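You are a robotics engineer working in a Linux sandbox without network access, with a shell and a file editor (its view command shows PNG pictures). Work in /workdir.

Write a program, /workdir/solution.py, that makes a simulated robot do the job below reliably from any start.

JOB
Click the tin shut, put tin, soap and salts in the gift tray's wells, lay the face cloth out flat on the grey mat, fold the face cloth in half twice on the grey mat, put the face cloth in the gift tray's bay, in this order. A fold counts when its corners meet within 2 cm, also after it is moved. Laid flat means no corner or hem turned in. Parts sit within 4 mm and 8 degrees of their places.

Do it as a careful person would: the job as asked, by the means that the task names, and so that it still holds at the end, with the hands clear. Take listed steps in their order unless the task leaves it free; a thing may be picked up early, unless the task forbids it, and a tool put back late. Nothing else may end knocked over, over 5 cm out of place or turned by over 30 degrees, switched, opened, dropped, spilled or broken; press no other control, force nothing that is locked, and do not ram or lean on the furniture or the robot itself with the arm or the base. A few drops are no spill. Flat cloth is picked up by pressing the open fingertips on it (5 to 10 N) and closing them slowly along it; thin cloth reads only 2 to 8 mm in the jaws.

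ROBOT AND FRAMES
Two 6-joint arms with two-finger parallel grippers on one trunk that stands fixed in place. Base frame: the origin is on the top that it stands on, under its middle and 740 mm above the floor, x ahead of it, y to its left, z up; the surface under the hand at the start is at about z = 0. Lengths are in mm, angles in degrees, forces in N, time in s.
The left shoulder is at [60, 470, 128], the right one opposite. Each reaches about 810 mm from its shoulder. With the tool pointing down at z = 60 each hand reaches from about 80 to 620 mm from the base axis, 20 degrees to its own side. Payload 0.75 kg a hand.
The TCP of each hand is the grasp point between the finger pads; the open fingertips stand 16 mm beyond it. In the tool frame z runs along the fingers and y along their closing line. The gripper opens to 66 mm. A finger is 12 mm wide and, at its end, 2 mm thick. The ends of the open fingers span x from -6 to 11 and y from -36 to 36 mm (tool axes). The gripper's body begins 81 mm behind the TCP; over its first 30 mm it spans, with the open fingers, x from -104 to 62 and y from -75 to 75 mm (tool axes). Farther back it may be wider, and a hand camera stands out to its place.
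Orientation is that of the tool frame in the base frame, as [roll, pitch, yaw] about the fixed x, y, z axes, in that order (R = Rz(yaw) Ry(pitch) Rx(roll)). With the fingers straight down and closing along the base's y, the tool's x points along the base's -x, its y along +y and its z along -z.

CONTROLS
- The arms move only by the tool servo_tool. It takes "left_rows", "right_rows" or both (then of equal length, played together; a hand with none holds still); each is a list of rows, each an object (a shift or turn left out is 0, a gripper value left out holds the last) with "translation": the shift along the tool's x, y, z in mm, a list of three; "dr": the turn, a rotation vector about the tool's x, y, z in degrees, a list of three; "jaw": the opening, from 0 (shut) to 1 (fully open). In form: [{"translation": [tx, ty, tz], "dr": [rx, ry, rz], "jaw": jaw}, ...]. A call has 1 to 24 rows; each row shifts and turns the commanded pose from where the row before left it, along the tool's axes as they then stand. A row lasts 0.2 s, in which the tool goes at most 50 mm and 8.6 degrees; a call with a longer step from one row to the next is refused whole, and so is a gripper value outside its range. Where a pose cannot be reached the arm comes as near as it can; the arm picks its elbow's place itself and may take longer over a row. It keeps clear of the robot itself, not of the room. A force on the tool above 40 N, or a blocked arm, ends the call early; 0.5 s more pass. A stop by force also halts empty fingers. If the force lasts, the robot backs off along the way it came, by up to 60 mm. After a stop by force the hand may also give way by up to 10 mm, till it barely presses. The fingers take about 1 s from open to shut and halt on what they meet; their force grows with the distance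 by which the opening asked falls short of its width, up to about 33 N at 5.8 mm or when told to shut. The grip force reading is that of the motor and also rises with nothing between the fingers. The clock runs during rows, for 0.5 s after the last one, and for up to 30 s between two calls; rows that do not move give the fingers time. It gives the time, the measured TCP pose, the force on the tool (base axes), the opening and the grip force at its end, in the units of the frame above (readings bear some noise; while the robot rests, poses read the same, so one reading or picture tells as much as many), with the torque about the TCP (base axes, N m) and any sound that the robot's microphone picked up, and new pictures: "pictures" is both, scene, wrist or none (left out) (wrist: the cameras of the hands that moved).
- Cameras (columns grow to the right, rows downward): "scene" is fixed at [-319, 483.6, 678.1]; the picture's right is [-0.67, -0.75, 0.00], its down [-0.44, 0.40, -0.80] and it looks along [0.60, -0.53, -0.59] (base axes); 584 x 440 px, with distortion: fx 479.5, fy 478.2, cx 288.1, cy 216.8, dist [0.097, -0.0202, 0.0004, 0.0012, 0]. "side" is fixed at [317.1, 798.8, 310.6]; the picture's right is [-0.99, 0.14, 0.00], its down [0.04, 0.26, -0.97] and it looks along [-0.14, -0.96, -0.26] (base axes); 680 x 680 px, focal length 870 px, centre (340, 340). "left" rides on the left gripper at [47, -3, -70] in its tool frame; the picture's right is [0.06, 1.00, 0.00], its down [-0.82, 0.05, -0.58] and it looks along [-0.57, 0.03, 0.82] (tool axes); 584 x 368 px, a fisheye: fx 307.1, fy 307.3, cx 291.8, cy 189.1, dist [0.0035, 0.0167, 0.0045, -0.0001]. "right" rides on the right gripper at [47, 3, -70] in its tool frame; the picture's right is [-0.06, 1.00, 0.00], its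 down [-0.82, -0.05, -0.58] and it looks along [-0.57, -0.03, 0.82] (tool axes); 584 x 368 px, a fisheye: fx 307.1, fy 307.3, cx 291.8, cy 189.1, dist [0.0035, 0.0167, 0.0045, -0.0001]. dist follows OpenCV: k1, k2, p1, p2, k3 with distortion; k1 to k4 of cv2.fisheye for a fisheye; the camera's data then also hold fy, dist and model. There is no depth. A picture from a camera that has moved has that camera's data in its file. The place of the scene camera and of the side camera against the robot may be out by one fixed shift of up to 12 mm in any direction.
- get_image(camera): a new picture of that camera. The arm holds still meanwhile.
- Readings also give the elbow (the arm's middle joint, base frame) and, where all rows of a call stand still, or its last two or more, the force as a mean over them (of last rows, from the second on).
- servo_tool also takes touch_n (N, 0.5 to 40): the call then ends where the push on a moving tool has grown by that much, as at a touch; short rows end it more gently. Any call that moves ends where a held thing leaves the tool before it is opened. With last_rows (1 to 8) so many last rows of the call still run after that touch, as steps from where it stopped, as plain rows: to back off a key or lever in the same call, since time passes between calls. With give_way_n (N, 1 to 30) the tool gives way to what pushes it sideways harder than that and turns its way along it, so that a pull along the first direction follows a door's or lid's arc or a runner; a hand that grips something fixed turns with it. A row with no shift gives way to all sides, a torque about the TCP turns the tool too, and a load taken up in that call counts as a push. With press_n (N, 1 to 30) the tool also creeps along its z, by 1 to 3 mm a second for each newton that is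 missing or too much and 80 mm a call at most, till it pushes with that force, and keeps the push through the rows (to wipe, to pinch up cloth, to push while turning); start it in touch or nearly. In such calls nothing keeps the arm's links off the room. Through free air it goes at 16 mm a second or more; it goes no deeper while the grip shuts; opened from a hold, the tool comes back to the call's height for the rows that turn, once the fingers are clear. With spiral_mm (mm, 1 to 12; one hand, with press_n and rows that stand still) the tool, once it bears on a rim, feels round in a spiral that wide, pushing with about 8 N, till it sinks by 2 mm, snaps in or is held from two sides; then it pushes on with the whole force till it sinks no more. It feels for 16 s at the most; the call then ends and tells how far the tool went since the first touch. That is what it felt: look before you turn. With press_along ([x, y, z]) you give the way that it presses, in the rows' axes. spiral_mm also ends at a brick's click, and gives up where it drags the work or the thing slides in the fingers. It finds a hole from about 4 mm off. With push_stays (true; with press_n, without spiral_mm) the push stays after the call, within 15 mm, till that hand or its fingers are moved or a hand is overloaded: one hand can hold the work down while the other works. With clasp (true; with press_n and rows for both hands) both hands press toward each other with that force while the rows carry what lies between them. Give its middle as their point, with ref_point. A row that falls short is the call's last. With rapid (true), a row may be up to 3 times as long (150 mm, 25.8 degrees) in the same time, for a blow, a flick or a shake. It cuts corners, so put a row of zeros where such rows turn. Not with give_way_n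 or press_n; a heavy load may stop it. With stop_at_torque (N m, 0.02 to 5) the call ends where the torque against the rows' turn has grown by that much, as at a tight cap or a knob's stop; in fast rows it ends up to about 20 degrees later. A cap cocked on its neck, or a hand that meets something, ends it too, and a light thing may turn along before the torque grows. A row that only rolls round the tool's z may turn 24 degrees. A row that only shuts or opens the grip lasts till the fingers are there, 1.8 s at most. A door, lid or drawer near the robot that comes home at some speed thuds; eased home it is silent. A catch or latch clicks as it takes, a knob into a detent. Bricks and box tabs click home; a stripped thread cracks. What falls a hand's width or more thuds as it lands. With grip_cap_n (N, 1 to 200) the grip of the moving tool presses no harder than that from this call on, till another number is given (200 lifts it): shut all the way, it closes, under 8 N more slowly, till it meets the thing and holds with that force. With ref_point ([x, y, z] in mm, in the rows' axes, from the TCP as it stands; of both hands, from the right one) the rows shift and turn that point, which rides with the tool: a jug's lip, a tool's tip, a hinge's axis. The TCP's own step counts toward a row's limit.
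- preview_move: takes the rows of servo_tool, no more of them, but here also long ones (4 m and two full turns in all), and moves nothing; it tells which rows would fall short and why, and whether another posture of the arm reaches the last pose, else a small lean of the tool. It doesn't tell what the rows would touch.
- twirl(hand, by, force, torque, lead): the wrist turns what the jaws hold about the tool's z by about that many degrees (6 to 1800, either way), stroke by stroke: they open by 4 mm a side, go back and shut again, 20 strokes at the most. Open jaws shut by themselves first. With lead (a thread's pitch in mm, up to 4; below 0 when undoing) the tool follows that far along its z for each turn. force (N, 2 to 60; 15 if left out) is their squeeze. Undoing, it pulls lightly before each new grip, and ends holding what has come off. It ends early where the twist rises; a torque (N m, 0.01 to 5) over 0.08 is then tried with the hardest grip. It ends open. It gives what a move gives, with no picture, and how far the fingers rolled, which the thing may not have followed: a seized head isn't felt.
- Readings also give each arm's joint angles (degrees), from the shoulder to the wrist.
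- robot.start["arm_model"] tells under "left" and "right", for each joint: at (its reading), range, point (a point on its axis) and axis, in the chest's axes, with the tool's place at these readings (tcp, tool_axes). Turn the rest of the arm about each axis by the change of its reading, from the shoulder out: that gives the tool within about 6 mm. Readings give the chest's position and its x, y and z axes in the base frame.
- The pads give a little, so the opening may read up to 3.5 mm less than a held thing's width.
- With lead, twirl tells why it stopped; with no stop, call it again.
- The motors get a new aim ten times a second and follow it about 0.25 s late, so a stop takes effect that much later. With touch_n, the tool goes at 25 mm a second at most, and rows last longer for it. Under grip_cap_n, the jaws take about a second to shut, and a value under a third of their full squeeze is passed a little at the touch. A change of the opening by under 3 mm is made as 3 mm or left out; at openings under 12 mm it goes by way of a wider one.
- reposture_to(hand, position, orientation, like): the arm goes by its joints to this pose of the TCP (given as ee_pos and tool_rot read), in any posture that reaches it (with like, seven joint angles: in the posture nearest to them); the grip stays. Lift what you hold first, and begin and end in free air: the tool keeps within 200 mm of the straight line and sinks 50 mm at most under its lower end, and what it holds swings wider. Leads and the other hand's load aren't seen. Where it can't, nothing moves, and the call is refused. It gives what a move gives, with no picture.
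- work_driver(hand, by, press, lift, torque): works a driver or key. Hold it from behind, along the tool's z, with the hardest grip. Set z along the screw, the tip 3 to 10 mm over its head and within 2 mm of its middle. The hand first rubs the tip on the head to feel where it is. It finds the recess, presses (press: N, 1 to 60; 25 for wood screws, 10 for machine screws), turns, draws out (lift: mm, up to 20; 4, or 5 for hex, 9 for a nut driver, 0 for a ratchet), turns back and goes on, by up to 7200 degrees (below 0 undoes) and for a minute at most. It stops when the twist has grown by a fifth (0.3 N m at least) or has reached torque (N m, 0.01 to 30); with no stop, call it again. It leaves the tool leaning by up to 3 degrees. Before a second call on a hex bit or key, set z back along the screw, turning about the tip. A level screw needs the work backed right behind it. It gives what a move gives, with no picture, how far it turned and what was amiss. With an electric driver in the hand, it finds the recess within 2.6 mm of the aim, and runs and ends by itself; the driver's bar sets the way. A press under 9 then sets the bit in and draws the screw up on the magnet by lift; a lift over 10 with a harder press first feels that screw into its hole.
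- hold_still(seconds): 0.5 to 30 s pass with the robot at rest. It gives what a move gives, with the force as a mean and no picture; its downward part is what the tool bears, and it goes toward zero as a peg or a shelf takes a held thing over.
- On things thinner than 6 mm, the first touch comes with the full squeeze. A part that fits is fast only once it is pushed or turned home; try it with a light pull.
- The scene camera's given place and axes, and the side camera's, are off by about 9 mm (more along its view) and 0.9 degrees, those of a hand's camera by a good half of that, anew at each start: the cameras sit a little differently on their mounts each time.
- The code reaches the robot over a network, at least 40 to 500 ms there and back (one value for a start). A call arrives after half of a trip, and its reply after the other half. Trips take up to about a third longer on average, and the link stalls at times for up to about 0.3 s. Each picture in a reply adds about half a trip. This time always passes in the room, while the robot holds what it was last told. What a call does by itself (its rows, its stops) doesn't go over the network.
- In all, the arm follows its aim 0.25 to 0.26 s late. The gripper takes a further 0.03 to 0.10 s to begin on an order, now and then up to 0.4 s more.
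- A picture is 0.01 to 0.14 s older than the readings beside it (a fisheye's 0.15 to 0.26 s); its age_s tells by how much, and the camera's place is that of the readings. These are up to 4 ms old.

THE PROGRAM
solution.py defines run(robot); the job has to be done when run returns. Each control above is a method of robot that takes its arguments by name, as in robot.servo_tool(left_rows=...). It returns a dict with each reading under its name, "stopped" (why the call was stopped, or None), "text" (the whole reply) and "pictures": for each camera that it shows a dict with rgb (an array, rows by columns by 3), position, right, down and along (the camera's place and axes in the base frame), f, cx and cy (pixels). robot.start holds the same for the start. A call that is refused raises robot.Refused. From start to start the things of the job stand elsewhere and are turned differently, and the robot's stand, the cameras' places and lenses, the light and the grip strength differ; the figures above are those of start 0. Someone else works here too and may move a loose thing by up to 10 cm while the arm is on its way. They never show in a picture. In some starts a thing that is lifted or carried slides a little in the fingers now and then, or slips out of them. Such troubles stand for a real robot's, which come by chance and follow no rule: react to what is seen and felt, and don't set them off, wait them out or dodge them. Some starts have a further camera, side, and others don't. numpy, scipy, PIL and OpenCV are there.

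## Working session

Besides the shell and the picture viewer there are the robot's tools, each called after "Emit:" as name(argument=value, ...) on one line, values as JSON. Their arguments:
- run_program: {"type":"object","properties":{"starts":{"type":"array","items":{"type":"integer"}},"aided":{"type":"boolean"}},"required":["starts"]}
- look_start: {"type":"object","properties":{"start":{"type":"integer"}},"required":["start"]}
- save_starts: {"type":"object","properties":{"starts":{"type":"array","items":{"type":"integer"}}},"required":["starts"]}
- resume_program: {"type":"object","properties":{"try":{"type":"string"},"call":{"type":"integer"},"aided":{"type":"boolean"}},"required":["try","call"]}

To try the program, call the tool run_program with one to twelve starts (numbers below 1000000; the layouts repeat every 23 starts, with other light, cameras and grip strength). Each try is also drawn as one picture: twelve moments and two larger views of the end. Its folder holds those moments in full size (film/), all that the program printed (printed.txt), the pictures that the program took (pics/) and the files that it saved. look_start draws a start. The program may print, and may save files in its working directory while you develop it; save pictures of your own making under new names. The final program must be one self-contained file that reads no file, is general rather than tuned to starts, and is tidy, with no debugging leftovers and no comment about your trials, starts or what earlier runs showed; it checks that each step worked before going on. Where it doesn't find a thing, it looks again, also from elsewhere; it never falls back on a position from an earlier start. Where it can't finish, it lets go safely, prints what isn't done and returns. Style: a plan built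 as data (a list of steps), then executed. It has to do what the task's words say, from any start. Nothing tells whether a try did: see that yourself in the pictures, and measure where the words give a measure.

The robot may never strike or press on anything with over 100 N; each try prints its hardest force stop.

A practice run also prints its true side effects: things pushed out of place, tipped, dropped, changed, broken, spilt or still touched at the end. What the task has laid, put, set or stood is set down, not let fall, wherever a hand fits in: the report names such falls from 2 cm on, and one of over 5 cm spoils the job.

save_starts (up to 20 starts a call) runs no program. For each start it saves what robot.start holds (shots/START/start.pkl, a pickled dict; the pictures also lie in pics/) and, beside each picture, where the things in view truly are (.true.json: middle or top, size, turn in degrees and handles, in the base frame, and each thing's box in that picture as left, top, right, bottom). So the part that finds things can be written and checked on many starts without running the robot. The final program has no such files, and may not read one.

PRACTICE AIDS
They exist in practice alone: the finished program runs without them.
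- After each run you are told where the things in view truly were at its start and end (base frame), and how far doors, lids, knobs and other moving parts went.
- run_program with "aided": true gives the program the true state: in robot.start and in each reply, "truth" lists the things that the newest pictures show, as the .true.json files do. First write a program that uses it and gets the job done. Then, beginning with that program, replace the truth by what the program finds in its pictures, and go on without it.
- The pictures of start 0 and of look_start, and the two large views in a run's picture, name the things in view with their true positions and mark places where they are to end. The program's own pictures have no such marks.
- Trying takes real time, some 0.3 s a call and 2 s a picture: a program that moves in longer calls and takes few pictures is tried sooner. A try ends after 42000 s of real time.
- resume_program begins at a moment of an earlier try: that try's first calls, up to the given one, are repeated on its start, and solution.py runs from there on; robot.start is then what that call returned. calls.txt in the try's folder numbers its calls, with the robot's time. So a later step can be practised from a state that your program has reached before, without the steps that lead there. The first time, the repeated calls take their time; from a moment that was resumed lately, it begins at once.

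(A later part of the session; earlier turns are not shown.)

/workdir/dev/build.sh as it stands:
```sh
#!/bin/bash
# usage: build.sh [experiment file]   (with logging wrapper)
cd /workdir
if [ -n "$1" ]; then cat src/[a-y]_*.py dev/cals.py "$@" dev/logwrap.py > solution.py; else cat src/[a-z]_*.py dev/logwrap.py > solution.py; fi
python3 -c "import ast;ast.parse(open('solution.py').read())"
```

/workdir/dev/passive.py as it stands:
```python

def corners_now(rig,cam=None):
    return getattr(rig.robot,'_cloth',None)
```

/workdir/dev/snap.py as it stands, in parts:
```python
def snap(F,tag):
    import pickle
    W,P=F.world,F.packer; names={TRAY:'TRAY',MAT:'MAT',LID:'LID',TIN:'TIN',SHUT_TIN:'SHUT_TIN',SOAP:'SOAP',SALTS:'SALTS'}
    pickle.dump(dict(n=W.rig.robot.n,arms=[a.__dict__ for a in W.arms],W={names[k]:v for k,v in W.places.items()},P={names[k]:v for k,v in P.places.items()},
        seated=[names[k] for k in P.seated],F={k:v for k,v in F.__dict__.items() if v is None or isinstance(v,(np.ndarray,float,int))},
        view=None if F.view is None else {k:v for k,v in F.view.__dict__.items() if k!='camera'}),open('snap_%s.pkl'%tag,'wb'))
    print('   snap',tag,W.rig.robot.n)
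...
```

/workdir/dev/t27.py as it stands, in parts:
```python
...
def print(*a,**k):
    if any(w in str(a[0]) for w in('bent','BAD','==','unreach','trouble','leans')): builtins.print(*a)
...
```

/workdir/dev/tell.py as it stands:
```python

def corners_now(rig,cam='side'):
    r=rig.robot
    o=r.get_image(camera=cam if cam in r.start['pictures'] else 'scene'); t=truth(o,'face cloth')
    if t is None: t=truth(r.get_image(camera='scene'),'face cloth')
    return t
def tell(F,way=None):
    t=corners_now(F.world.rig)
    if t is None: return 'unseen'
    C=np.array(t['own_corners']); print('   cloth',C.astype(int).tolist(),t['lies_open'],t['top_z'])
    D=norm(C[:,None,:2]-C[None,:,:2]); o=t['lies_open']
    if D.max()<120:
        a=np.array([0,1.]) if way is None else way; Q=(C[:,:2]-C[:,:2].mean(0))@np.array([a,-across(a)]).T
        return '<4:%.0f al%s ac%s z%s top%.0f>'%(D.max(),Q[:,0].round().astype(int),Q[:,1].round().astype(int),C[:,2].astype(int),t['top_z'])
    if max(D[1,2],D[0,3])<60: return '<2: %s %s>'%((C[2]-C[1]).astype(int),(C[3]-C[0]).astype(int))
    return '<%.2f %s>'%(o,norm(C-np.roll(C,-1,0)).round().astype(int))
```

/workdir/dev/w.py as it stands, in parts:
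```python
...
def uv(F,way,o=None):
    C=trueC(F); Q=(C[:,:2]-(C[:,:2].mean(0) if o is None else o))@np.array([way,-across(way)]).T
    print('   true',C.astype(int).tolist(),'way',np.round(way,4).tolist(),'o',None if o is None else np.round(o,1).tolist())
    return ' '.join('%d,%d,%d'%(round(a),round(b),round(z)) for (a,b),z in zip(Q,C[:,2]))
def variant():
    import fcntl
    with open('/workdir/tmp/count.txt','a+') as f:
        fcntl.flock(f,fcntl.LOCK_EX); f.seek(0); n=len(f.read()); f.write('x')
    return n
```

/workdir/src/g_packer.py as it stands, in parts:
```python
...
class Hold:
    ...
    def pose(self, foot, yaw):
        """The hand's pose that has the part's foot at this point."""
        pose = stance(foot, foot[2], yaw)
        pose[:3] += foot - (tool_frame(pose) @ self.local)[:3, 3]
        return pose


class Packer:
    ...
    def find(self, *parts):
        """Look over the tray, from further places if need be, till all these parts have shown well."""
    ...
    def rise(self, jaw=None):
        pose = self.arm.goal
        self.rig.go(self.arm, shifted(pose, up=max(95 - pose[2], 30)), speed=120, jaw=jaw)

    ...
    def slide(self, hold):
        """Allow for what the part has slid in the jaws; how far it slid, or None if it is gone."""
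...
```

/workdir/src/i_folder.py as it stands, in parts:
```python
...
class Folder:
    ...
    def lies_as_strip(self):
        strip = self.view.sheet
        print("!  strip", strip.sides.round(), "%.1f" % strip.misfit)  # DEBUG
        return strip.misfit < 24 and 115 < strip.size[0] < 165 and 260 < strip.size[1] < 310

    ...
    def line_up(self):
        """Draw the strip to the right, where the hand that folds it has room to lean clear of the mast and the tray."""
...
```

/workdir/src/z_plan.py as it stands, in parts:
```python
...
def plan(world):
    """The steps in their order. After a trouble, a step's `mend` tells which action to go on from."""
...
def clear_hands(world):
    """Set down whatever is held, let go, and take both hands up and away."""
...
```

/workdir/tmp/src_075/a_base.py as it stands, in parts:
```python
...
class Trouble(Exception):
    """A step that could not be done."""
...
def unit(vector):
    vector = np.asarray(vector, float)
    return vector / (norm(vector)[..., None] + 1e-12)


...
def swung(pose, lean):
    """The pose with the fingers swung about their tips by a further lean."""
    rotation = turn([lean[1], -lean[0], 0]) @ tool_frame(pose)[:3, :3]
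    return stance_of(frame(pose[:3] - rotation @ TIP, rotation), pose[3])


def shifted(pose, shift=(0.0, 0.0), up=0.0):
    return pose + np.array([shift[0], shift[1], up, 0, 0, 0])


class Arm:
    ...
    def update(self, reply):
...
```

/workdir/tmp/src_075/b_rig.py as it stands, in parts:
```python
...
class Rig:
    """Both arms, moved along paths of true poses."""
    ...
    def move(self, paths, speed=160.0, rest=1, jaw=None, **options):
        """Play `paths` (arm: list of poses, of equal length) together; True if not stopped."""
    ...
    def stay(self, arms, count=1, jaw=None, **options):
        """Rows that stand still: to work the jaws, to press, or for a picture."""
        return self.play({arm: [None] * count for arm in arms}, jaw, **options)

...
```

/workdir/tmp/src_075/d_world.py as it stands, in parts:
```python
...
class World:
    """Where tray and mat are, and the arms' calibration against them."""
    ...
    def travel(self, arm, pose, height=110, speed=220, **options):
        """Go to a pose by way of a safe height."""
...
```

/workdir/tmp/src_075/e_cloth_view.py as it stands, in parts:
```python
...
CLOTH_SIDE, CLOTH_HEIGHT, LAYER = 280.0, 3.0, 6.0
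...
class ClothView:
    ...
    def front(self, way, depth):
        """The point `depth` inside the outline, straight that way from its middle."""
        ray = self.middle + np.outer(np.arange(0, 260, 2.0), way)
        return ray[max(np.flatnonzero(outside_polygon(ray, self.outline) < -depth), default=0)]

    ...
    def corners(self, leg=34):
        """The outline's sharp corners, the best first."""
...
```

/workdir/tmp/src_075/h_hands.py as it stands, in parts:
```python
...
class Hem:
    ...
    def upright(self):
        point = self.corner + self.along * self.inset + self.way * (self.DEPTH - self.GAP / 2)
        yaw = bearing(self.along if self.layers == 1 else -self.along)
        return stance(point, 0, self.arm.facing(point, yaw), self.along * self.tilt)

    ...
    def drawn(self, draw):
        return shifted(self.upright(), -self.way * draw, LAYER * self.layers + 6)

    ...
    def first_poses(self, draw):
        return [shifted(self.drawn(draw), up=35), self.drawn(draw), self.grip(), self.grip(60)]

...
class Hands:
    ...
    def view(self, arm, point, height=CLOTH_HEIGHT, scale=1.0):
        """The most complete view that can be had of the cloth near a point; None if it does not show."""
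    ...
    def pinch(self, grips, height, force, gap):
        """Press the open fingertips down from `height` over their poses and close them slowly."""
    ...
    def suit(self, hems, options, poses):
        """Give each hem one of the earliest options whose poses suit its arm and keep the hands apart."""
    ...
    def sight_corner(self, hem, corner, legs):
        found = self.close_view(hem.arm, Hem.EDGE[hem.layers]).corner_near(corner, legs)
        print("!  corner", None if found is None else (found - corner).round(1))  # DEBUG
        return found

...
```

View /workdir/tmp/m1.png

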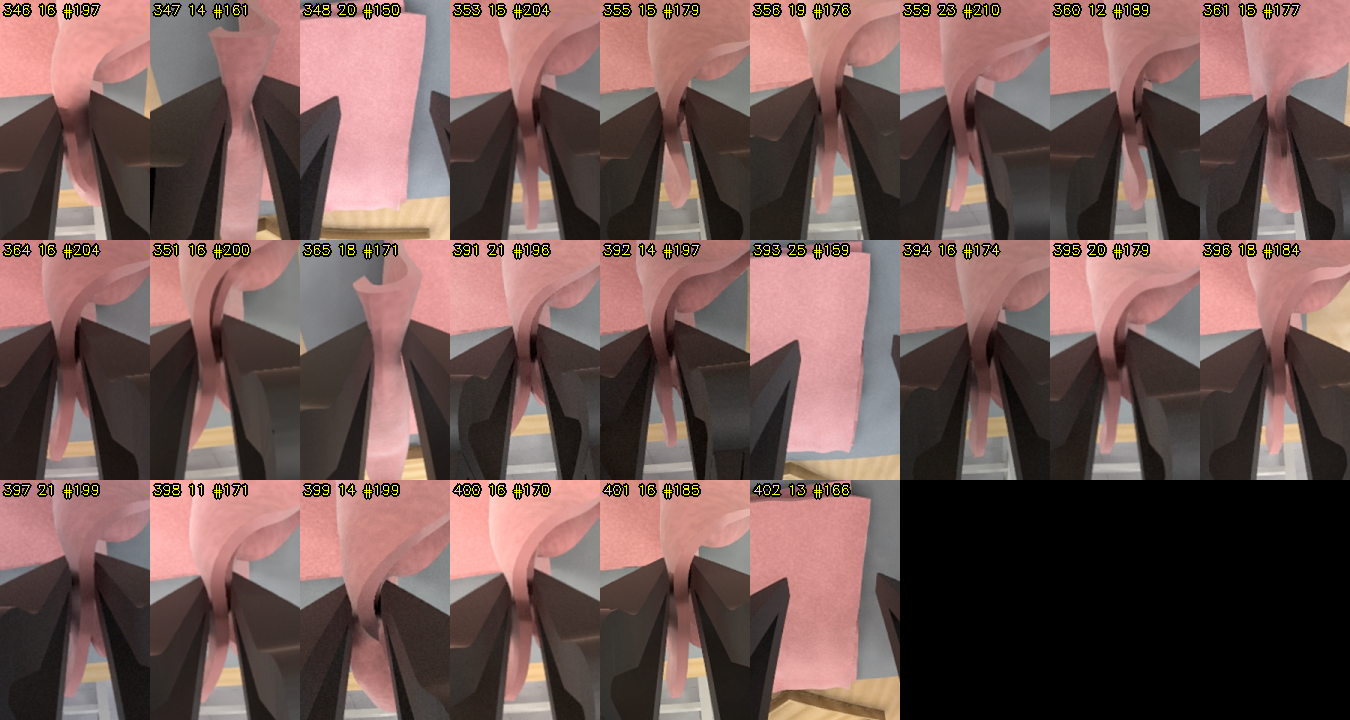

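```bash
cd /workdir && cat dev/e26.py | head -50; sed -n '/^class Rig/,$p' src/b_rig.py; grep -n "MAT_SIZE =\|MAT_SIZE,\|MAT_SIZE" src/d_world.py src/c_edges.py src/a_base.py | head -4; grep -n "def stance" -A22 src/a_base.py
```

```text
def op(F,name,kind='d',inset=31,depth=52,swing=13,force=6,gap=66,hang=0,low=0,pin=0,endz=13):
    hands,arm,W=F.hands,F.left,F.world; rig=hands.rig
    sq=Sheet(F.view.outline); C=trueC(F); K=np.roll(sq.corners,2-int(norm(sq.corners-C[:,:2].mean(0)).argmin()),0)
    way=unit(K[2]-K[3]+K[1]-K[0]); i,j,k={'d':(2,3,1),'b':(2,1,3),'f':(1,0,2)}[kind]; nl=K[i]; legs=unit(K[[j,k]]-nl)
    along=legs[0]; inward=across(along)*np.sign(across(along)@legs[1]); g=nl+along*inset+inward*(depth-gap/2); grip=None
    for tilt,flip in product(sorted(range(-28,29,4),key=abs),(0,180)):
        p=swung(stance(g,0,arm.facing(g,bearing(along)+flip),along*tilt),inward*swing)
        if grip is None and hands.fits(arm,p) and hands.fits(arm,shifted(p,up=60)): grip=p
    if grip is None: raise Trouble('no grip')
    W.park(F.right); W.travel(arm,shifted(grip,up=60),jaw=gap,rest=2,pictures='wrist')
    seen=hands.close_view(arm,2.5*LAYER).corner_near(nl,legs*70); mid=sq.middle-grip[:2]-inward*15
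    print('!  op',name,grip.round(),None if seen is None else (seen-nl).round(1),tell(F,way))
    if seen is not None: grip=shifted(grip,seen-nl)
    d=inward if inset>50 else unit(legs.sum(0)); k=(100 if inset>50 else 146)/165
    if pin:
        for up in (23,14): rig.go(arm,shifted(grip,up=up),speed=70,rest=0)
        rig.play({arm:[None]*7+[shifted(grip,inward*pin*s,14) for s in (.2,.4,.6,.8,1,1)]},press_n=force,press_along=unit(-tool_frame(grip)[2,:3]).tolist(),jaw=gap*np.r_[np.ones(7),.8,.6,.4,.2,0,0])
        if not hands.holds([arm]): raise Trouble('not caught')
    else: hands.pinch({arm:grip},14,force,gap)
    rig.robot.get_image(camera='left'); print('!  took',arm.gap,(arm.pose()-grip)[:3].round(),tell(F,way))
    goal=np.array([228 if kind!='f' else 215,min(-105,F.tray_edge()-95)]); end=shifted(grip,goal-mid-grip[:2],endz)
    if low:
        here=np.r_[arm.pose()[:2],grip[2:]]; back=shifted(here,-d*25)
        path=[hands.reach(arm,p) for p in (shifted(here,up=25),shifted(here,up=low),shifted(back,up=low),shifted(back,up=endz))]; hands.carry({arm:path},70)
    else:
        up=[hands.reach(arm,shifted(grip,d*r*k,z*k)) for r,z in ((3,45),(25,110),(70,180),(90,240))]
        path=[hands.reach(arm,swung(shifted(end,d*r*k,z*k),-inward*hang*s)) for r,z,s in ((150,230,1),(150,165,1),(135,130,1),(90,85,0.7),(45,40,0.35),(16,10,0.2),(0,0,0.15))]
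        hands.carry({arm:up+path},90)
    print('!  laid',arm.gap,tell(F,way))
    rig.stay([arm],5,jaw=gap); hands.rise([arm]); rig.robot.get_image(camera='left'); r=tell(F,way); print('!  free',r)
    F.find(np.array(corners_now(rig)['centre'][:2],float),3*LAYER,0.65)
    return r.startswith('<4') and int(r[3:].split()[0])<45
OPS=[('base',{}),('low',dict(low=40)),('swing22',dict(swing=22)),('force12',dict(force=12)),('pin',dict(pin=26)),('force3',dict(force=3)),('far',dict(kind='f',inset=60,depth=52,hang=0)),('inset42',dict(inset=42)),('inset21',dict(inset=21))]
def run(robot):
    W=World(Rig(robot)); steps=plan(W); n=variant(); F=steps[6].action.__self__; print('! V',n)
    try:
        for k in (0,5,6,7,8):
            if k>6: snap(F,str(k))
            steps[k].action()
        snap(F,'9')
        for m in range(5):
            name,v=OPS[(n+m*2)%len(OPS)]
            if not op(F,name,**v): break
    except Trouble as e: print('! trouble',e)
    clear_hands(W)
ECHO=0
class Rig:
    """Both arms, moved along paths of true poses."""

    def __init__(self, robot):
        self.robot = robot
        self.left, self.right = Arm("left", robot.start), Arm("right", robot.start)
        self.reply = robot.start
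        self.snaps = 0

    def call(self, name, **arguments):
        self.reply = getattr(self.robot, name)(**arguments)
        for arm in (self.left, self.right):
            arm.update(self.reply)
        self.snaps += any("snap" in line or "click" in line
                          for line in self.reply["text"].splitlines() if line.startswith("heard"))
        return self.reply

    def move(self, paths, speed=160.0, rest=1, jaw=None, **options):
        """Play `paths` (arm: list of poses, of equal length) together; True if not stopped."""
        tracks = {arm: [] for arm in paths}
        last = {arm: arm.goal for arm in paths}
        for poses in zip(*paths.values()):
            steps = [pose - last[arm] for arm, pose in zip(paths, poses)]
            count = max(1, *(math.ceil(max(norm(step[:3]) / (0.2 * speed), norm(step[3:]) / 7.0) - 1e-6)
                             for step in steps))
            for arm, step in zip(paths, steps):
                tracks[arm] += [last[arm] + step * (k + 1) / count for k in range(count)]
                last[arm] = tracks[arm][-1]
        return self.play({arm: track + track[-1:] * rest for arm, track in tracks.items()}, jaw, **options)

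    def go(self, arm, *poses, **options):
        return self.move({arm: poses}, **options)

    def lower(self, arm, pose, heights, **options):
        """Come down on a pose by steps; each step mends what the joints' friction left of the last."""
        return all(self.go(arm, shifted(pose, up=height), speed=60, **options) for height in heights)

    def stay(self, arms, count=1, jaw=None, **options):
        """Rows that stand still: to work the jaws, to press, or for a picture."""
        return self.play({arm: [None] * count for arm in arms}, jaw, **options)

    def play(self, tracks, jaw=None, pictures=None, **options):
        length = len(next(iter(tracks.values())))
        for first in range(0, length, 24):
            arguments = dict(options)
            if pictures and first + 24 >= length:
                arguments["pictures"] = pictures
            for arm, track in tracks.items():
                gaps = jaw.get(arm) if isinstance(jaw, dict) else jaw
                gaps = list(gaps) if np.ndim(gaps) else [gaps]
                gaps = (gaps + gaps[-1:] * length)[first:first + 24]
                arguments[arm.side + "_rows"] = self.rows(arm, track[first:first + 24], gaps)
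            reply = self.call("servo_tool", **arguments)
            stopped = reply["stopped"] or ("out of reach" in reply["text"]
                                           and any(norm((arm.pose() - arm.goal)[:3]) > 15 for arm in tracks))
            if stopped or "press_n" in options:
                for arm in tracks:
                    arm.goal = arm.pose()
            if stopped:
                return False
        return True

    @staticmethod
    def rows(arm, track, gaps):
        """Rows that take the arm through true poses (None stands still), leading each joint by its lag."""
        joints, _ = arm.solve(arm.read, arm.joints)
        joints = joints - 0.4 * np.clip(joints - arm.aimed, -0.2, 0.2)
        rows, command = [], arm.tool(joints + arm.drift * JOINT_LAG)
        for pose, gap in zip(track, gaps):
            shift = spin = np.zeros(3)
            if pose is not None:
                wanted = arm.solve(tool_frame(pose), joints + arm.offsets)[0] - arm.offsets
                arm.drift = np.clip(arm.drift + (wanted - joints) / 0.12, -1, 1)
                joints, arm.aimed, arm.goal = wanted, wanted, pose
                step = inverse(command) @ arm.tool(joints + arm.drift * JOINT_LAG)
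                shift, spin = (part * min(1.0, most / (norm(part) + 1e-9))
                               for part, most in ((step[:3, 3], 49.5), (turn_of(step[:3, :3]), 8.5)))
                command = command @ nudge(np.r_[shift, spin])
            rows.append({"translation": shift.tolist(), "dr": spin.tolist()})
            if gap is not None:
                rows[-1]["jaw"] = float(np.clip(gap / FULL_GAP, 0, 1))
        return rows
src/c_edges.py:224:MAT_SIZE = (380, 360)
src/c_edges.py:229:MAT = Outline(box_edge((0, 0), MAT_SIZE, 6), 0.0, warmth, 180)
169:def stance(point, z, yaw, lean=(0.0, 0.0)):
170-    """A hand's pose: the point between the fingertips, the way its camera faces, and
171-    the level vector (degrees) by which the fingers point away from straight down."""
172-    return np.array([point[0], point[1], z, yaw, lean[0], lean[1]], float)
173-
174-
175-def tool_frame(pose):
176-    rotation = turn([pose[5], -pose[4], 0]) @ turn([0, 0, pose[3]]) @ DOWN
177-    return frame(pose[:3] - rotation @ TIP, rotation)
178-
179-
180:def stance_of(tool, near):
181-    """The pose of a tool frame, with the equivalent of its yaw that is nearest to `near`."""
182-    fingers = tool[:3, 2]
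183-    lean = unit(fingers[:2]) * math.degrees(math.atan2(norm(fingers[:2]), -fingers[2]))
184-    upright = turn([lean[1], -lean[0], 0]).T @ tool[:3, :3]
185-    tip = carry(tool, TIP)
186-    return stance(tip, tip[2], near + wrap(bearing(-upright[:, 0]) - near), lean)
187-
188-
189-def swung(pose, lean):
190-    """The pose with the fingers swung about their tips by a further lean."""
191-    rotation = turn([lean[1], -lean[0], 0]) @ tool_frame(pose)[:3, :3]
192-    return stance_of(frame(pose[:3] - rotation @ TIP, rotation), pose[3])
193-
194-
195-def shifted(pose, shift=(0.0, 0.0), up=0.0):
196-    return pose + np.array([shift[0], shift[1], up, 0, 0, 0])
197-
198-
199-class Arm:
200-    """One arm's kinematics, its readings and the joint offsets found by calibration."""
201-
202-    def __init__(self, side, start):
```

```bash
cd /workdir && cat > dev/e31.py <<'E'

class H2(Hem):
    SWING=7
    def grip(self,height=0.0):
        back=-self.along*height*math.tan(math.radians(self.tilt))
        return swung(shifted(self.upright(),back,height),self.way*self.SWING)
def probe(F,name,inset=50,force=6,**v):
    hands,arm,W=F.hands,F.right,F.world; rig=hands.rig; strip=F.view.sheet
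    if strip.corners[1:3,1].mean()<-70:
        shift=np.array([0,-40-strip.corners[1:3,1].mean()]); start=F.view.front(unit(shift),50)
        hands.slide({arm:(start,start+shift)},height=2*LAYER+3); F.find(strip.middle+shift,2*LAYER-3,0.8); strip=F.view.sheet
    fr,fl,nl,nr=strip.corners; hem=H2(arm,(nr,fr),(nl,fl),inset,2,length=strip.size[1]); vars(hem).update(v)
    if not hands.suit([hem],hands.STARTS,lambda h:h.first_poses(10)): raise Trouble('no room')
    W.travel(arm,hem.grip(60),jaw=hem.GAP,rest=0); rig.move({arm:[hem.grip(45)]},speed=70,rest=2,pictures='wrist')
    c=hands.sight_corner(hem,hem.corner,(hem.along*90,hem.way*60))
    if c is None: raise Trouble('unseen')
    hem.corner=c; U=lambda:uv(F,hem.way,c); print('!  op',name,hem.tilt,'|',U())
    try: hands.pinch({arm:hem.grip()},15,force,hem.GAP)
    except Trouble as e: print('!  missed')
    print('!  took',arm.gap,(arm.pose()-hem.grip())[:3].round(),'|',U())
    rig.move({arm:[hem.drawn(3),hem.drawn(10)]},speed=70,rest=2,pictures='wrist'); print('!  held',arm.gap,'|',U())
    rig.stay([arm],4,jaw=hem.GAP); hands.rise([arm]); F.find(strip.middle-[0,25],2*LAYER-3,0.8); print('!  free','|',U())
    return F.lies_as_strip()
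OPS=[('base',{}),('d39',dict(DEPTH=39)),('sw13',dict(SWING=13)),('f11',dict(force=11)),('d53',dict(DEPTH=53,GAP=66)),('sw2',dict(SWING=2)),('in42',dict(inset=42))]
def run(robot):
    W=World(Rig(robot)); steps=plan(W); n=variant(); F=steps[6].action.__self__; print('! V',n)
    try:
        for k in (0,5,6,7): steps[k].action()
        F.line_up(); snap(F,'8')
        for m in range(7):
            name,v=OPS[(n+m*(1+n//7))%len(OPS)]
            if not probe(F,name,**v): break
    except Trouble as e: print('! trouble',e)
    clear_hands(W)
ECHO=0
E
: > tmp/count.txt; dev/build.sh dev/tell.py dev/passive.py dev/w.py dev/snap.py src/z_plan.py dev/e31.py
```

```text
(no output)
```

Emit:
run_program(starts=[415,416,417,418,419,420,421,422,423,424,425,426], aided=true)

```text
start 415: the program ran to its end; ended at 503 s after 191 calls; force stops 1, the hardest at 40 N; side effects: none; picture: runs/077_start415/film.png
truly, at the start (base frame, mm): scrub tin middle [242.0, 87.0, 23.0], turned 88.0 degrees; soap bar middle [340.0, 181.0, 20.0], turned 80.0 degrees; bath salt tube middle [244.0, 187.0, 37.0], turned 88.0 degrees; tin lid middle [339.0, 85.0, 12.0], turned 88.0 degrees; face cloth middle [306.0, -437.0, 22.0], its own corners [[272.0, -508.0, 3.0], [355.0, -454.0, 3.0], [352.0, -302.0, 3.0], [209.0, -481.0, 4.0]], 33% lying open; grey mat top [185.0, -110.0, 0.0], turned 90.0 degrees; gift tray's bay top [297.0, 135.0, 6.0], turned 88.0 degrees; gift tray middle [256.0, 136.0, 12.0], turned 88.0 degrees
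truly, at the end (base frame, mm): scrub tin middle [242.0, 87.0, 23.0], turned 88.0 degrees; soap bar middle [340.0, 181.0, 20.0], turned 80.0 degrees; bath salt tube middle [244.0, 187.0, 37.0], turned 88.0 degrees; tin lid middle [339.0, 85.0, 12.0], turned 88.0 degrees; face cloth middle [210.0, -248.0, 7.0], its own corners [[161.0, -393.0, 3.0], [155.0, -389.0, 9.0], [138.0, -114.0, 15.0], [131.0, -121.0, 7.0]], 52% lying open; grey mat top [185.0, -110.0, 0.0], turned 90.0 degrees; gift tray's bay top [297.0, 135.0, 6.0], turned 88.0 degrees; gift tray middle [256.0, 136.0, 12.0], turned 88.0 degrees; cotton bud pot middle [675.0, -380.0, 48.0], turned -75.0 degrees; jar candle middle [665.0, -500.0, 45.0], turned -100.0 degrees
wall 871 s |

start 416: the program ran to its end; ended at 535 s after 205 calls; force stops 2, the hardest at 66 N; side effects: none; picture: runs/077_start416/film.png
truly, at the start (base frame, mm): scrub tin middle [237.0, 244.0, 23.0], turned 31.0 degrees; soap bar middle [369.0, 215.0, 20.0], turned 23.0 degrees; bath salt tube middle [322.0, 298.0, 37.0], turned 31.0 degrees; tin lid middle [289.0, 162.0, 12.0], turned 31.0 degrees; face cloth middle [350.0, -419.0, 20.0], its own corners [[304.0, -480.0, 3.0], [398.0, -448.0, 3.0], [419.0, -292.0, 3.0], [246.0, -448.0, 4.0]], 35% lying open; grey mat top [185.0, -110.0, 0.0], turned 90.0 degrees; gift tray's bay top [307.0, 225.0, 6.0], turned 31.0 degrees; gift tray middle [286.0, 260.0, 12.0], turned 31.0 degrees
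truly, at the end (base frame, mm): scrub tin middle [237.0, 244.0, 23.0], turned 31.0 degrees; soap bar middle [369.0, 215.0, 20.0], turned 23.0 degrees; bath salt tube middle [322.0, 298.0, 37.0], turned 31.0 degrees; tin lid middle [289.0, 162.0, 12.0], turned 31.0 degrees; face cloth middle [209.0, -205.0, 7.0], its own corners [[150.0, -346.0, 3.0], [142.0, -342.0, 8.0], [148.0, -68.0, 16.0], [139.0, -72.0, 6.0]], 52% lying open; grey mat top [185.0, -110.0, 0.0], turned 90.0 degrees; gift tray's bay top [307.0, 225.0, 6.0], turned 31.0 degrees; gift tray middle [286.0, 260.0, 12.0], turned 31.0 degrees; cotton bud pot middle [675.0, -380.0, 48.0], turned -75.0 degrees; jar candle middle [665.0, -500.0, 45.0], turned -100.0 degrees
wall 904 s |

start 417: the program ran to its end; ended at 593 s after 199 calls; force stops 1, the hardest at 40 N; side effects: none; picture: runs/077_start417/film.png
truly, at the start (base frame, mm): scrub tin middle [267.0, 243.0, 23.0], turned -96.0 degrees; soap bar middle [164.0, 155.0, 20.0], turned -104.0 degrees; bath salt tube middle [259.0, 143.0, 37.0], turned -96.0 degrees; tin lid middle [170.0, 250.0, 12.0], turned -96.0 degrees; face cloth middle [283.0, -552.0, 21.0], its own corners [[271.0, -627.0, 5.0], [336.0, -551.0, 3.0], [284.0, -411.0, 3.0], [194.0, -623.0, 4.0]], 34% lying open; grey mat top [185.0, -210.0, 0.0], turned 90.0 degrees; gift tray's bay top [209.0, 198.0, 6.0], turned -96.0 degrees; gift tray middle [250.0, 194.0, 12.0], turned -96.0 degrees
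truly, at the end (base frame, mm): scrub tin middle [267.0, 243.0, 23.0], turned -96.0 degrees; soap bar middle [164.0, 155.0, 20.0], turned -104.0 degrees; bath salt tube middle [259.0, 143.0, 37.0], turned -96.0 degrees; tin lid middle [170.0, 250.0, 12.0], turned -96.0 degrees; face cloth middle [187.0, -222.0, 7.0], its own corners [[140.0, -366.0, 3.0], [131.0, -363.0, 8.0], [115.0, -89.0, 15.0], [107.0, -95.0, 8.0]], 51% lying open; grey mat top [185.0, -210.0, 0.0], turned 90.0 degrees; gift tray's bay top [209.0, 198.0, 6.0], turned -96.0 degrees; gift tray middle [250.0, 194.0, 12.0], turned -96.0 degrees
wall 927 s |

start 418: the program ran to its end; ended at 457 s after 179 calls; force stops 0; side effects: none; picture: runs/077_start418/film.png
truly, at the start (base frame, mm): scrub tin middle [204.0, 263.0, 23.0], turned -86.0 degrees; soap bar middle [118.0, 158.0, 20.0], turned -94.0 degrees; bath salt tube middle [213.0, 163.0, 37.0], turned -86.0 degrees; tin lid middle [108.0, 254.0, 12.0], turned -86.0 degrees; face cloth middle [310.0, -505.0, 20.0], its own corners [[286.0, -575.0, 4.0], [364.0, -515.0, 3.0], [335.0, -363.0, 3.0], [205.0, -560.0, 4.0]], 35% lying open; grey mat top [185.0, -210.0, 0.0], turned 90.0 degrees; gift tray's bay top [155.0, 209.0, 6.0], turned -86.0 degrees; gift tray middle [196.0, 212.0, 12.0], turned -86.0 degrees
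truly, at the end (base frame, mm): scrub tin middle [204.0, 263.0, 23.0], turned -86.0 degrees; soap bar middle [118.0, 158.0, 20.0], turned -94.0 degrees; bath salt tube middle [213.0, 163.0, 37.0], turned -86.0 degrees; tin lid middle [108.0, 254.0, 12.0], turned -86.0 degrees; face cloth middle [211.0, -221.0, 7.0], its own corners [[166.0, -368.0, 3.0], [162.0, -362.0, 8.0], [137.0, -87.0, 13.0], [125.0, -96.0, 6.0]], 52% lying open; grey mat top [185.0, -210.0, 0.0], turned 90.0 degrees; gift tray's bay top [155.0, 209.0, 6.0], turned -86.0 degrees; gift tray middle [196.0, 212.0, 12.0], turned -86.0 degrees; cotton bud pot middle [675.0, -480.0, 48.0], turned -75.0 degrees
wall 798 s |

start 419: the program ran to its end; ended at 692 s after 211 calls; force stops 3, the hardest at 56 N; side effects: none; picture: runs/077_start419/film.png
truly, at the start (base frame, mm): scrub tin middle [288.0, 172.0, 23.0], turned 105.0 degrees; soap bar middle [354.0, 290.0, 20.0], turned 97.0 degrees; bath salt tube middle [261.0, 268.0, 37.0], turned 105.0 degrees; tin lid middle [381.0, 198.0, 12.0], turned 105.0 degrees; face cloth middle [271.0, -333.0, 21.0], its own corners [[260.0, -407.0, 5.0], [327.0, -338.0, 3.0], [285.0, -192.0, 3.0], [178.0, -399.0, 5.0]], 35% lying open; grey mat top [185.0, -60.0, 0.0], turned 90.0 degrees; gift tray's bay top [327.0, 233.0, 6.0], turned 105.0 degrees; gift tray middle [287.0, 223.0, 12.0], turned 105.0 degrees; cotton bud pot middle [675.0, -330.0, 48.0], turned -75.0 degrees
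truly, at the end (base frame, mm): scrub tin middle [288.0, 172.0, 23.0], turned 105.0 degrees; soap bar middle [354.0, 290.0, 20.0], turned 97.0 degrees; bath salt tube middle [261.0, 268.0, 37.0], turned 105.0 degrees; tin lid middle [381.0, 198.0, 12.0], turned 105.0 degrees; face cloth middle [205.0, -226.0, 7.0], its own corners [[146.0, -365.0, 3.0], [140.0, -363.0, 8.0], [141.0, -88.0, 16.0], [133.0, -94.0, 7.0]], 51% lying open; grey mat top [185.0, -60.0, 0.0], turned 90.0 degrees; gift tray's bay top [327.0, 233.0, 6.0], turned 105.0 degrees; gift tray middle [287.0, 223.0, 12.0], turned 105.0 degrees; jar candle middle [665.0, -450.0, 45.0], turned -100.0 degrees; cotton bud pot middle [675.0, -330.0, 48.0], turned -75.0 degrees
wall 1021 s |

start 420: the program ran to its end; ended at 916 s after 299 calls; force stops 1, the hardest at 40 N; side effects: none; picture: runs/077_start420/film.png
truly, at the start (base frame, mm): scrub tin middle [285.0, 184.0, 23.0], turned -173.0 degrees; soap bar middle [176.0, 264.0, 20.0], turned 179.0 degrees; bath salt tube middle [186.0, 169.0, 37.0], turned -173.0 degrees; tin lid middle [270.0, 280.0, 12.0], turned -173.0 degrees; face cloth middle [277.0, -406.0, 22.0], its own corners [[248.0, -476.0, 6.0], [328.0, -418.0, 3.0], [301.0, -267.0, 3.0], [179.0, -457.0, 4.0]], 33% lying open; grey mat top [185.0, -110.0, 0.0], turned 90.0 degrees; gift tray's bay top [229.0, 230.0, 6.0], turned -173.0 degrees; gift tray middle [234.0, 189.0, 12.0], turned -173.0 degrees; cotton bud pot middle [675.0, -380.0, 48.0], turned -75.0 degrees
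truly, at the end (base frame, mm): scrub tin middle [285.0, 184.0, 23.0], turned -173.0 degrees; soap bar middle [176.0, 264.0, 20.0], turned 179.0 degrees; bath salt tube middle [186.0, 169.0, 37.0], turned -173.0 degrees; tin lid middle [270.0, 280.0, 12.0], turned -173.0 degrees; face cloth middle [205.0, -226.0, 7.0], its own corners [[155.0, -366.0, 3.0], [150.0, -369.0, 8.0], [132.0, -95.0, 16.0], [124.0, -96.0, 5.0]], 51% lying open; grey mat top [185.0, -110.0, 0.0], turned 90.0 degrees; gift tray's bay top [229.0, 230.0, 6.0], turned -173.0 degrees; gift tray middle [234.0, 189.0, 12.0], turned -173.0 degrees; cotton bud pot middle [675.0, -380.0, 48.0], turned -75.0 degrees; jar candle middle [665.0, -500.0, 45.0], turned -100.0 degrees
wall 1248 s |

start 421: the program ran to its end; ended at 638 s after 199 calls; force stops 0; side effects: none; picture: runs/077_start421/film.png
truly, at the start (base frame, mm): scrub tin middle [304.0, 177.0, 23.0], turned -175.0 degrees; soap bar middle [198.0, 263.0, 20.0], turned 177.0 degrees; bath salt tube middle [204.0, 167.0, 37.0], turned -175.0 degrees; tin lid middle [294.0, 274.0, 12.0], turned -175.0 degrees; face cloth middle [316.0, -575.0, 21.0], its own corners [[284.0, -648.0, 5.0], [366.0, -592.0, 3.0], [358.0, -439.0, 3.0], [211.0, -613.0, 5.0]], 34% lying open; grey mat top [185.0, -210.0, 0.0], turned 90.0 degrees; gift tray's bay top [250.0, 226.0, 6.0], turned -175.0 degrees; gift tray middle [253.0, 185.0, 12.0], turned -175.0 degrees
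truly, at the end (base frame, mm): scrub tin middle [304.0, 177.0, 23.0], turned -175.0 degrees; soap bar middle [198.0, 263.0, 20.0], turned 177.0 degrees; bath salt tube middle [204.0, 167.0, 37.0], turned -175.0 degrees; tin lid middle [294.0, 274.0, 12.0], turned -175.0 degrees; face cloth middle [221.0, -224.0, 7.0], its own corners [[164.0, -365.0, 3.0], [160.0, -362.0, 8.0], [157.0, -87.0, 16.0], [148.0, -91.0, 6.0]], 51% lying open; grey mat top [185.0, -210.0, 0.0], turned 90.0 degrees; gift tray's bay top [250.0, 226.0, 6.0], turned -175.0 degrees; gift tray middle [253.0, 185.0, 12.0], turned -175.0 degrees; cotton bud pot middle [675.0, -480.0, 48.0], turned -75.0 degrees
wall 1052 s |

start 422: the program ran to its end; ended at 717 s after 226 calls; force stops 0; side effects: none; picture: runs/077_start422/film.png
truly, at the start (base frame, mm): scrub tin middle [213.0, 35.0, 23.0], turned 41.0 degrees; soap bar middle [349.0, 29.0, 20.0], turned 33.0 degrees; bath salt tube middle [287.0, 103.0, 37.0], turned 41.0 degrees; tin lid middle [279.0, -36.0, 12.0], turned 41.0 degrees; face cloth middle [294.0, -450.0, 21.0], its own corners [[263.0, -521.0, 5.0], [346.0, -465.0, 3.0], [330.0, -313.0, 3.0], [199.0, -499.0, 6.0]], 34% lying open; grey mat top [185.0, -160.0, 0.0], turned 90.0 degrees; gift tray's bay top [286.0, 28.0, 6.0], turned 41.0 degrees; cotton bud pot middle [675.0, -430.0, 48.0], turned -75.0 degrees; jar candle middle [665.0, -550.0, 45.0], turned -100.0 degrees
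truly, at the end (base frame, mm): scrub tin middle [212.0, 200.0, 23.0], turned 41.0 degrees; soap bar middle [348.0, 194.0, 20.0], turned 33.0 degrees; bath salt tube middle [286.0, 267.0, 37.0], turned 41.0 degrees; tin lid middle [278.0, 128.0, 12.0], turned 41.0 degrees; face cloth middle [196.0, -203.0, 7.0], its own corners [[131.0, -341.0, 3.0], [127.0, -338.0, 9.0], [139.0, -63.0, 15.0], [131.0, -66.0, 6.0]], 52% lying open; grey mat top [185.0, -160.0, 0.0], turned 90.0 degrees; gift tray's bay top [285.0, 193.0, 6.0], turned 41.0 degrees; gift tray middle [257.0, 224.0, 12.0], turned 41.0 degrees; cotton bud pot middle [675.0, -430.0, 48.0], turned -75.0 degrees
wall 997 s |

start 423: the program ran to its end; ended at 665 s after 217 calls; force stops 0; side effects: none; picture: runs/077_start423/film.png
truly, at the start (base frame, mm): scrub tin middle [299.0, 244.0, 23.0], turned -136.0 degrees; soap bar middle [163.0, 243.0, 20.0], turned -144.0 degrees; bath salt tube middle [229.0, 173.0, 37.0], turned -136.0 degrees; tin lid middle [230.0, 312.0, 12.0], turned -136.0 degrees; face cloth middle [305.0, -537.0, 21.0], its own corners [[285.0, -610.0, 7.0], [361.0, -547.0, 3.0], [327.0, -397.0, 3.0], [213.0, -598.0, 4.0]], 34% lying open; grey mat top [185.0, -210.0, 0.0], turned 90.0 degrees; gift tray's bay top [226.0, 247.0, 6.0], turned -136.0 degrees; gift tray middle [255.0, 218.0, 12.0], turned -136.0 degrees; cotton bud pot middle [675.0, -480.0, 48.0], turned -75.0 degrees
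truly, at the end (base frame, mm): scrub tin middle [299.0, 244.0, 23.0], turned -136.0 degrees; soap bar middle [163.0, 243.0, 20.0], turned -144.0 degrees; bath salt tube middle [229.0, 173.0, 37.0], turned -136.0 degrees; tin lid middle [230.0, 312.0, 12.0], turned -136.0 degrees; face cloth middle [194.0, -223.0, 6.0], its own corners [[142.0, -366.0, 3.0], [139.0, -364.0, 8.0], [127.0, -90.0, 16.0], [115.0, -93.0, 7.0]], 51% lying open; grey mat top [185.0, -210.0, 0.0], turned 90.0 degrees; gift tray's bay top [226.0, 247.0, 6.0], turned -136.0 degrees; gift tray middle [255.0, 218.0, 12.0], turned -136.0 degrees; cotton bud pot middle [675.0, -480.0, 48.0], turned -75.0 degrees
wall 959 s |

start 424: the program ran to its end; ended at 536 s after 199 calls; force stops 3, the hardest at 61 N; side effects: none; picture: runs/077_start424/film.png
truly, at the start (base frame, mm): scrub tin middle [221.0, 225.0, 23.0], turned -9.0 degrees; soap bar middle [304.0, 118.0, 20.0], turned -17.0 degrees; bath salt tube middle [321.0, 212.0, 37.0], turned -9.0 degrees; tin lid middle [209.0, 129.0, 12.0], turned -9.0 degrees; face cloth middle [302.0, -391.0, 21.0], its own corners [[282.0, -464.0, 8.0], [356.0, -397.0, 3.0], [315.0, -250.0, 3.0], [216.0, -455.0, 5.0]], 33% lying open; grey mat top [185.0, -110.0, 0.0], turned 90.0 degrees; gift tray's bay top [263.0, 165.0, 6.0], turned -9.0 degrees; gift tray middle [269.0, 206.0, 12.0], turned -9.0 degrees; cotton bud pot middle [675.0, -380.0, 48.0], turned -75.0 degrees; jar candle middle [665.0, -500.0, 45.0], turned -100.0 degrees
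truly, at the end (base frame, mm): scrub tin middle [221.0, 225.0, 23.0], turned -9.0 degrees; soap bar middle [304.0, 118.0, 20.0], turned -17.0 degrees; bath salt tube middle [321.0, 212.0, 37.0], turned -9.0 degrees; tin lid middle [209.0, 129.0, 12.0], turned -9.0 degrees; face cloth middle [201.0, -226.0, 7.0], its own corners [[145.0, -367.0, 3.0], [138.0, -363.0, 9.0], [138.0, -86.0, 14.0], [129.0, -92.0, 6.0]], 52% lying open; grey mat top [185.0, -110.0, 0.0], turned 90.0 degrees; gift tray's bay top [263.0, 165.0, 6.0], turned -9.0 degrees; gift tray middle [269.0, 206.0, 12.0], turned -9.0 degrees; cotton bud pot middle [675.0, -380.0, 48.0], turned -75.0 degrees; jar candle middle [665.0, -500.0, 45.0], turned -100.0 degrees
wall 923 s |

start 425: the program ran to its end; ended at 755 s after 224 calls; force stops 0; side effects: none; picture: runs/077_start425/film.png
truly, at the start (base frame, mm): scrub tin middle [231.0, 211.0, 23.0], turned -39.0 degrees; soap bar middle [249.0, 76.0, 20.0], turned -47.0 degrees; bath salt tube middle [311.0, 150.0, 37.0], turned -39.0 degrees; tin lid middle [172.0, 134.0, 12.0], turned -39.0 degrees; face cloth middle [285.0, -480.0, 23.0], its own corners [[284.0, -554.0, 6.0], [335.0, -471.0, 3.0], [251.0, -342.0, 3.0], [225.0, -563.0, 4.0]], 31% lying open; grey mat top [185.0, -210.0, 0.0], turned 90.0 degrees; gift tray's bay top [237.0, 138.0, 6.0], turned -39.0 degrees; gift tray middle [263.0, 170.0, 12.0], turned -39.0 degrees; cotton bud pot middle [675.0, -480.0, 48.0], turned -75.0 degrees
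truly, at the end (base frame, mm): scrub tin middle [231.0, 211.0, 23.0], turned -39.0 degrees; soap bar middle [249.0, 76.0, 20.0], turned -47.0 degrees; bath salt tube middle [311.0, 150.0, 37.0], turned -39.0 degrees; tin lid middle [172.0, 134.0, 12.0], turned -39.0 degrees; face cloth middle [196.0, -219.0, 7.0], its own corners [[145.0, -362.0, 3.0], [139.0, -359.0, 7.0], [128.0, -84.0, 15.0], [117.0, -90.0, 6.0]], 52% lying open; grey mat top [185.0, -210.0, 0.0], turned 90.0 degrees; gift tray's bay top [237.0, 138.0, 6.0], turned -39.0 degrees; gift tray middle [263.0, 170.0, 12.0], turned -39.0 degrees; cotton bud pot middle [675.0, -480.0, 48.0], turned -75.0 degrees
wall 1078 s |

start 426: the program ran to its end; ended at 692 s after 208 calls; force stops 4, the hardest at 59 N; side effects: none; picture: runs/077_start426/film.png
truly, at the start (base frame, mm): scrub tin middle [222.0, 262.0, 23.0], turned -76.0 degrees; soap bar middle [156.0, 144.0, 20.0], turned -84.0 degrees; bath salt tube middle [249.0, 166.0, 37.0], turned -76.0 degrees; tin lid middle [129.0, 236.0, 12.0], turned -76.0 degrees; face cloth middle [309.0, -542.0, 23.0], its own corners [[299.0, -617.0, 5.0], [358.0, -537.0, 3.0], [291.0, -402.0, 3.0], [230.0, -619.0, 4.0]], 32% lying open; grey mat top [185.0, -210.0, 0.0], turned 90.0 degrees; gift tray's bay top [183.0, 201.0, 6.0], turned -76.0 degrees; gift tray middle [223.0, 211.0, 12.0], turned -76.0 degrees
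truly, at the end (base frame, mm): scrub tin middle [222.0, 262.0, 23.0], turned -76.0 degrees; soap bar middle [156.0, 144.0, 20.0], turned -84.0 degrees; bath salt tube middle [249.0, 166.0, 37.0], turned -76.0 degrees; tin lid middle [129.0, 236.0, 12.0], turned -76.0 degrees; face cloth middle [206.0, -217.0, 7.0], its own corners [[156.0, -359.0, 5.0], [148.0, -356.0, 9.0], [136.0, -81.0, 15.0], [129.0, -86.0, 6.0]], 52% lying open; grey mat top [185.0, -210.0, 0.0], turned 90.0 degrees; gift tray's bay top [183.0, 201.0, 6.0], turned -76.0 degrees; gift tray middle [223.0, 211.0, 12.0], turned -76.0 degrees; cotton bud pot middle [675.0, -480.0, 48.0], turned -75.0 degrees
wall 988 s |
```

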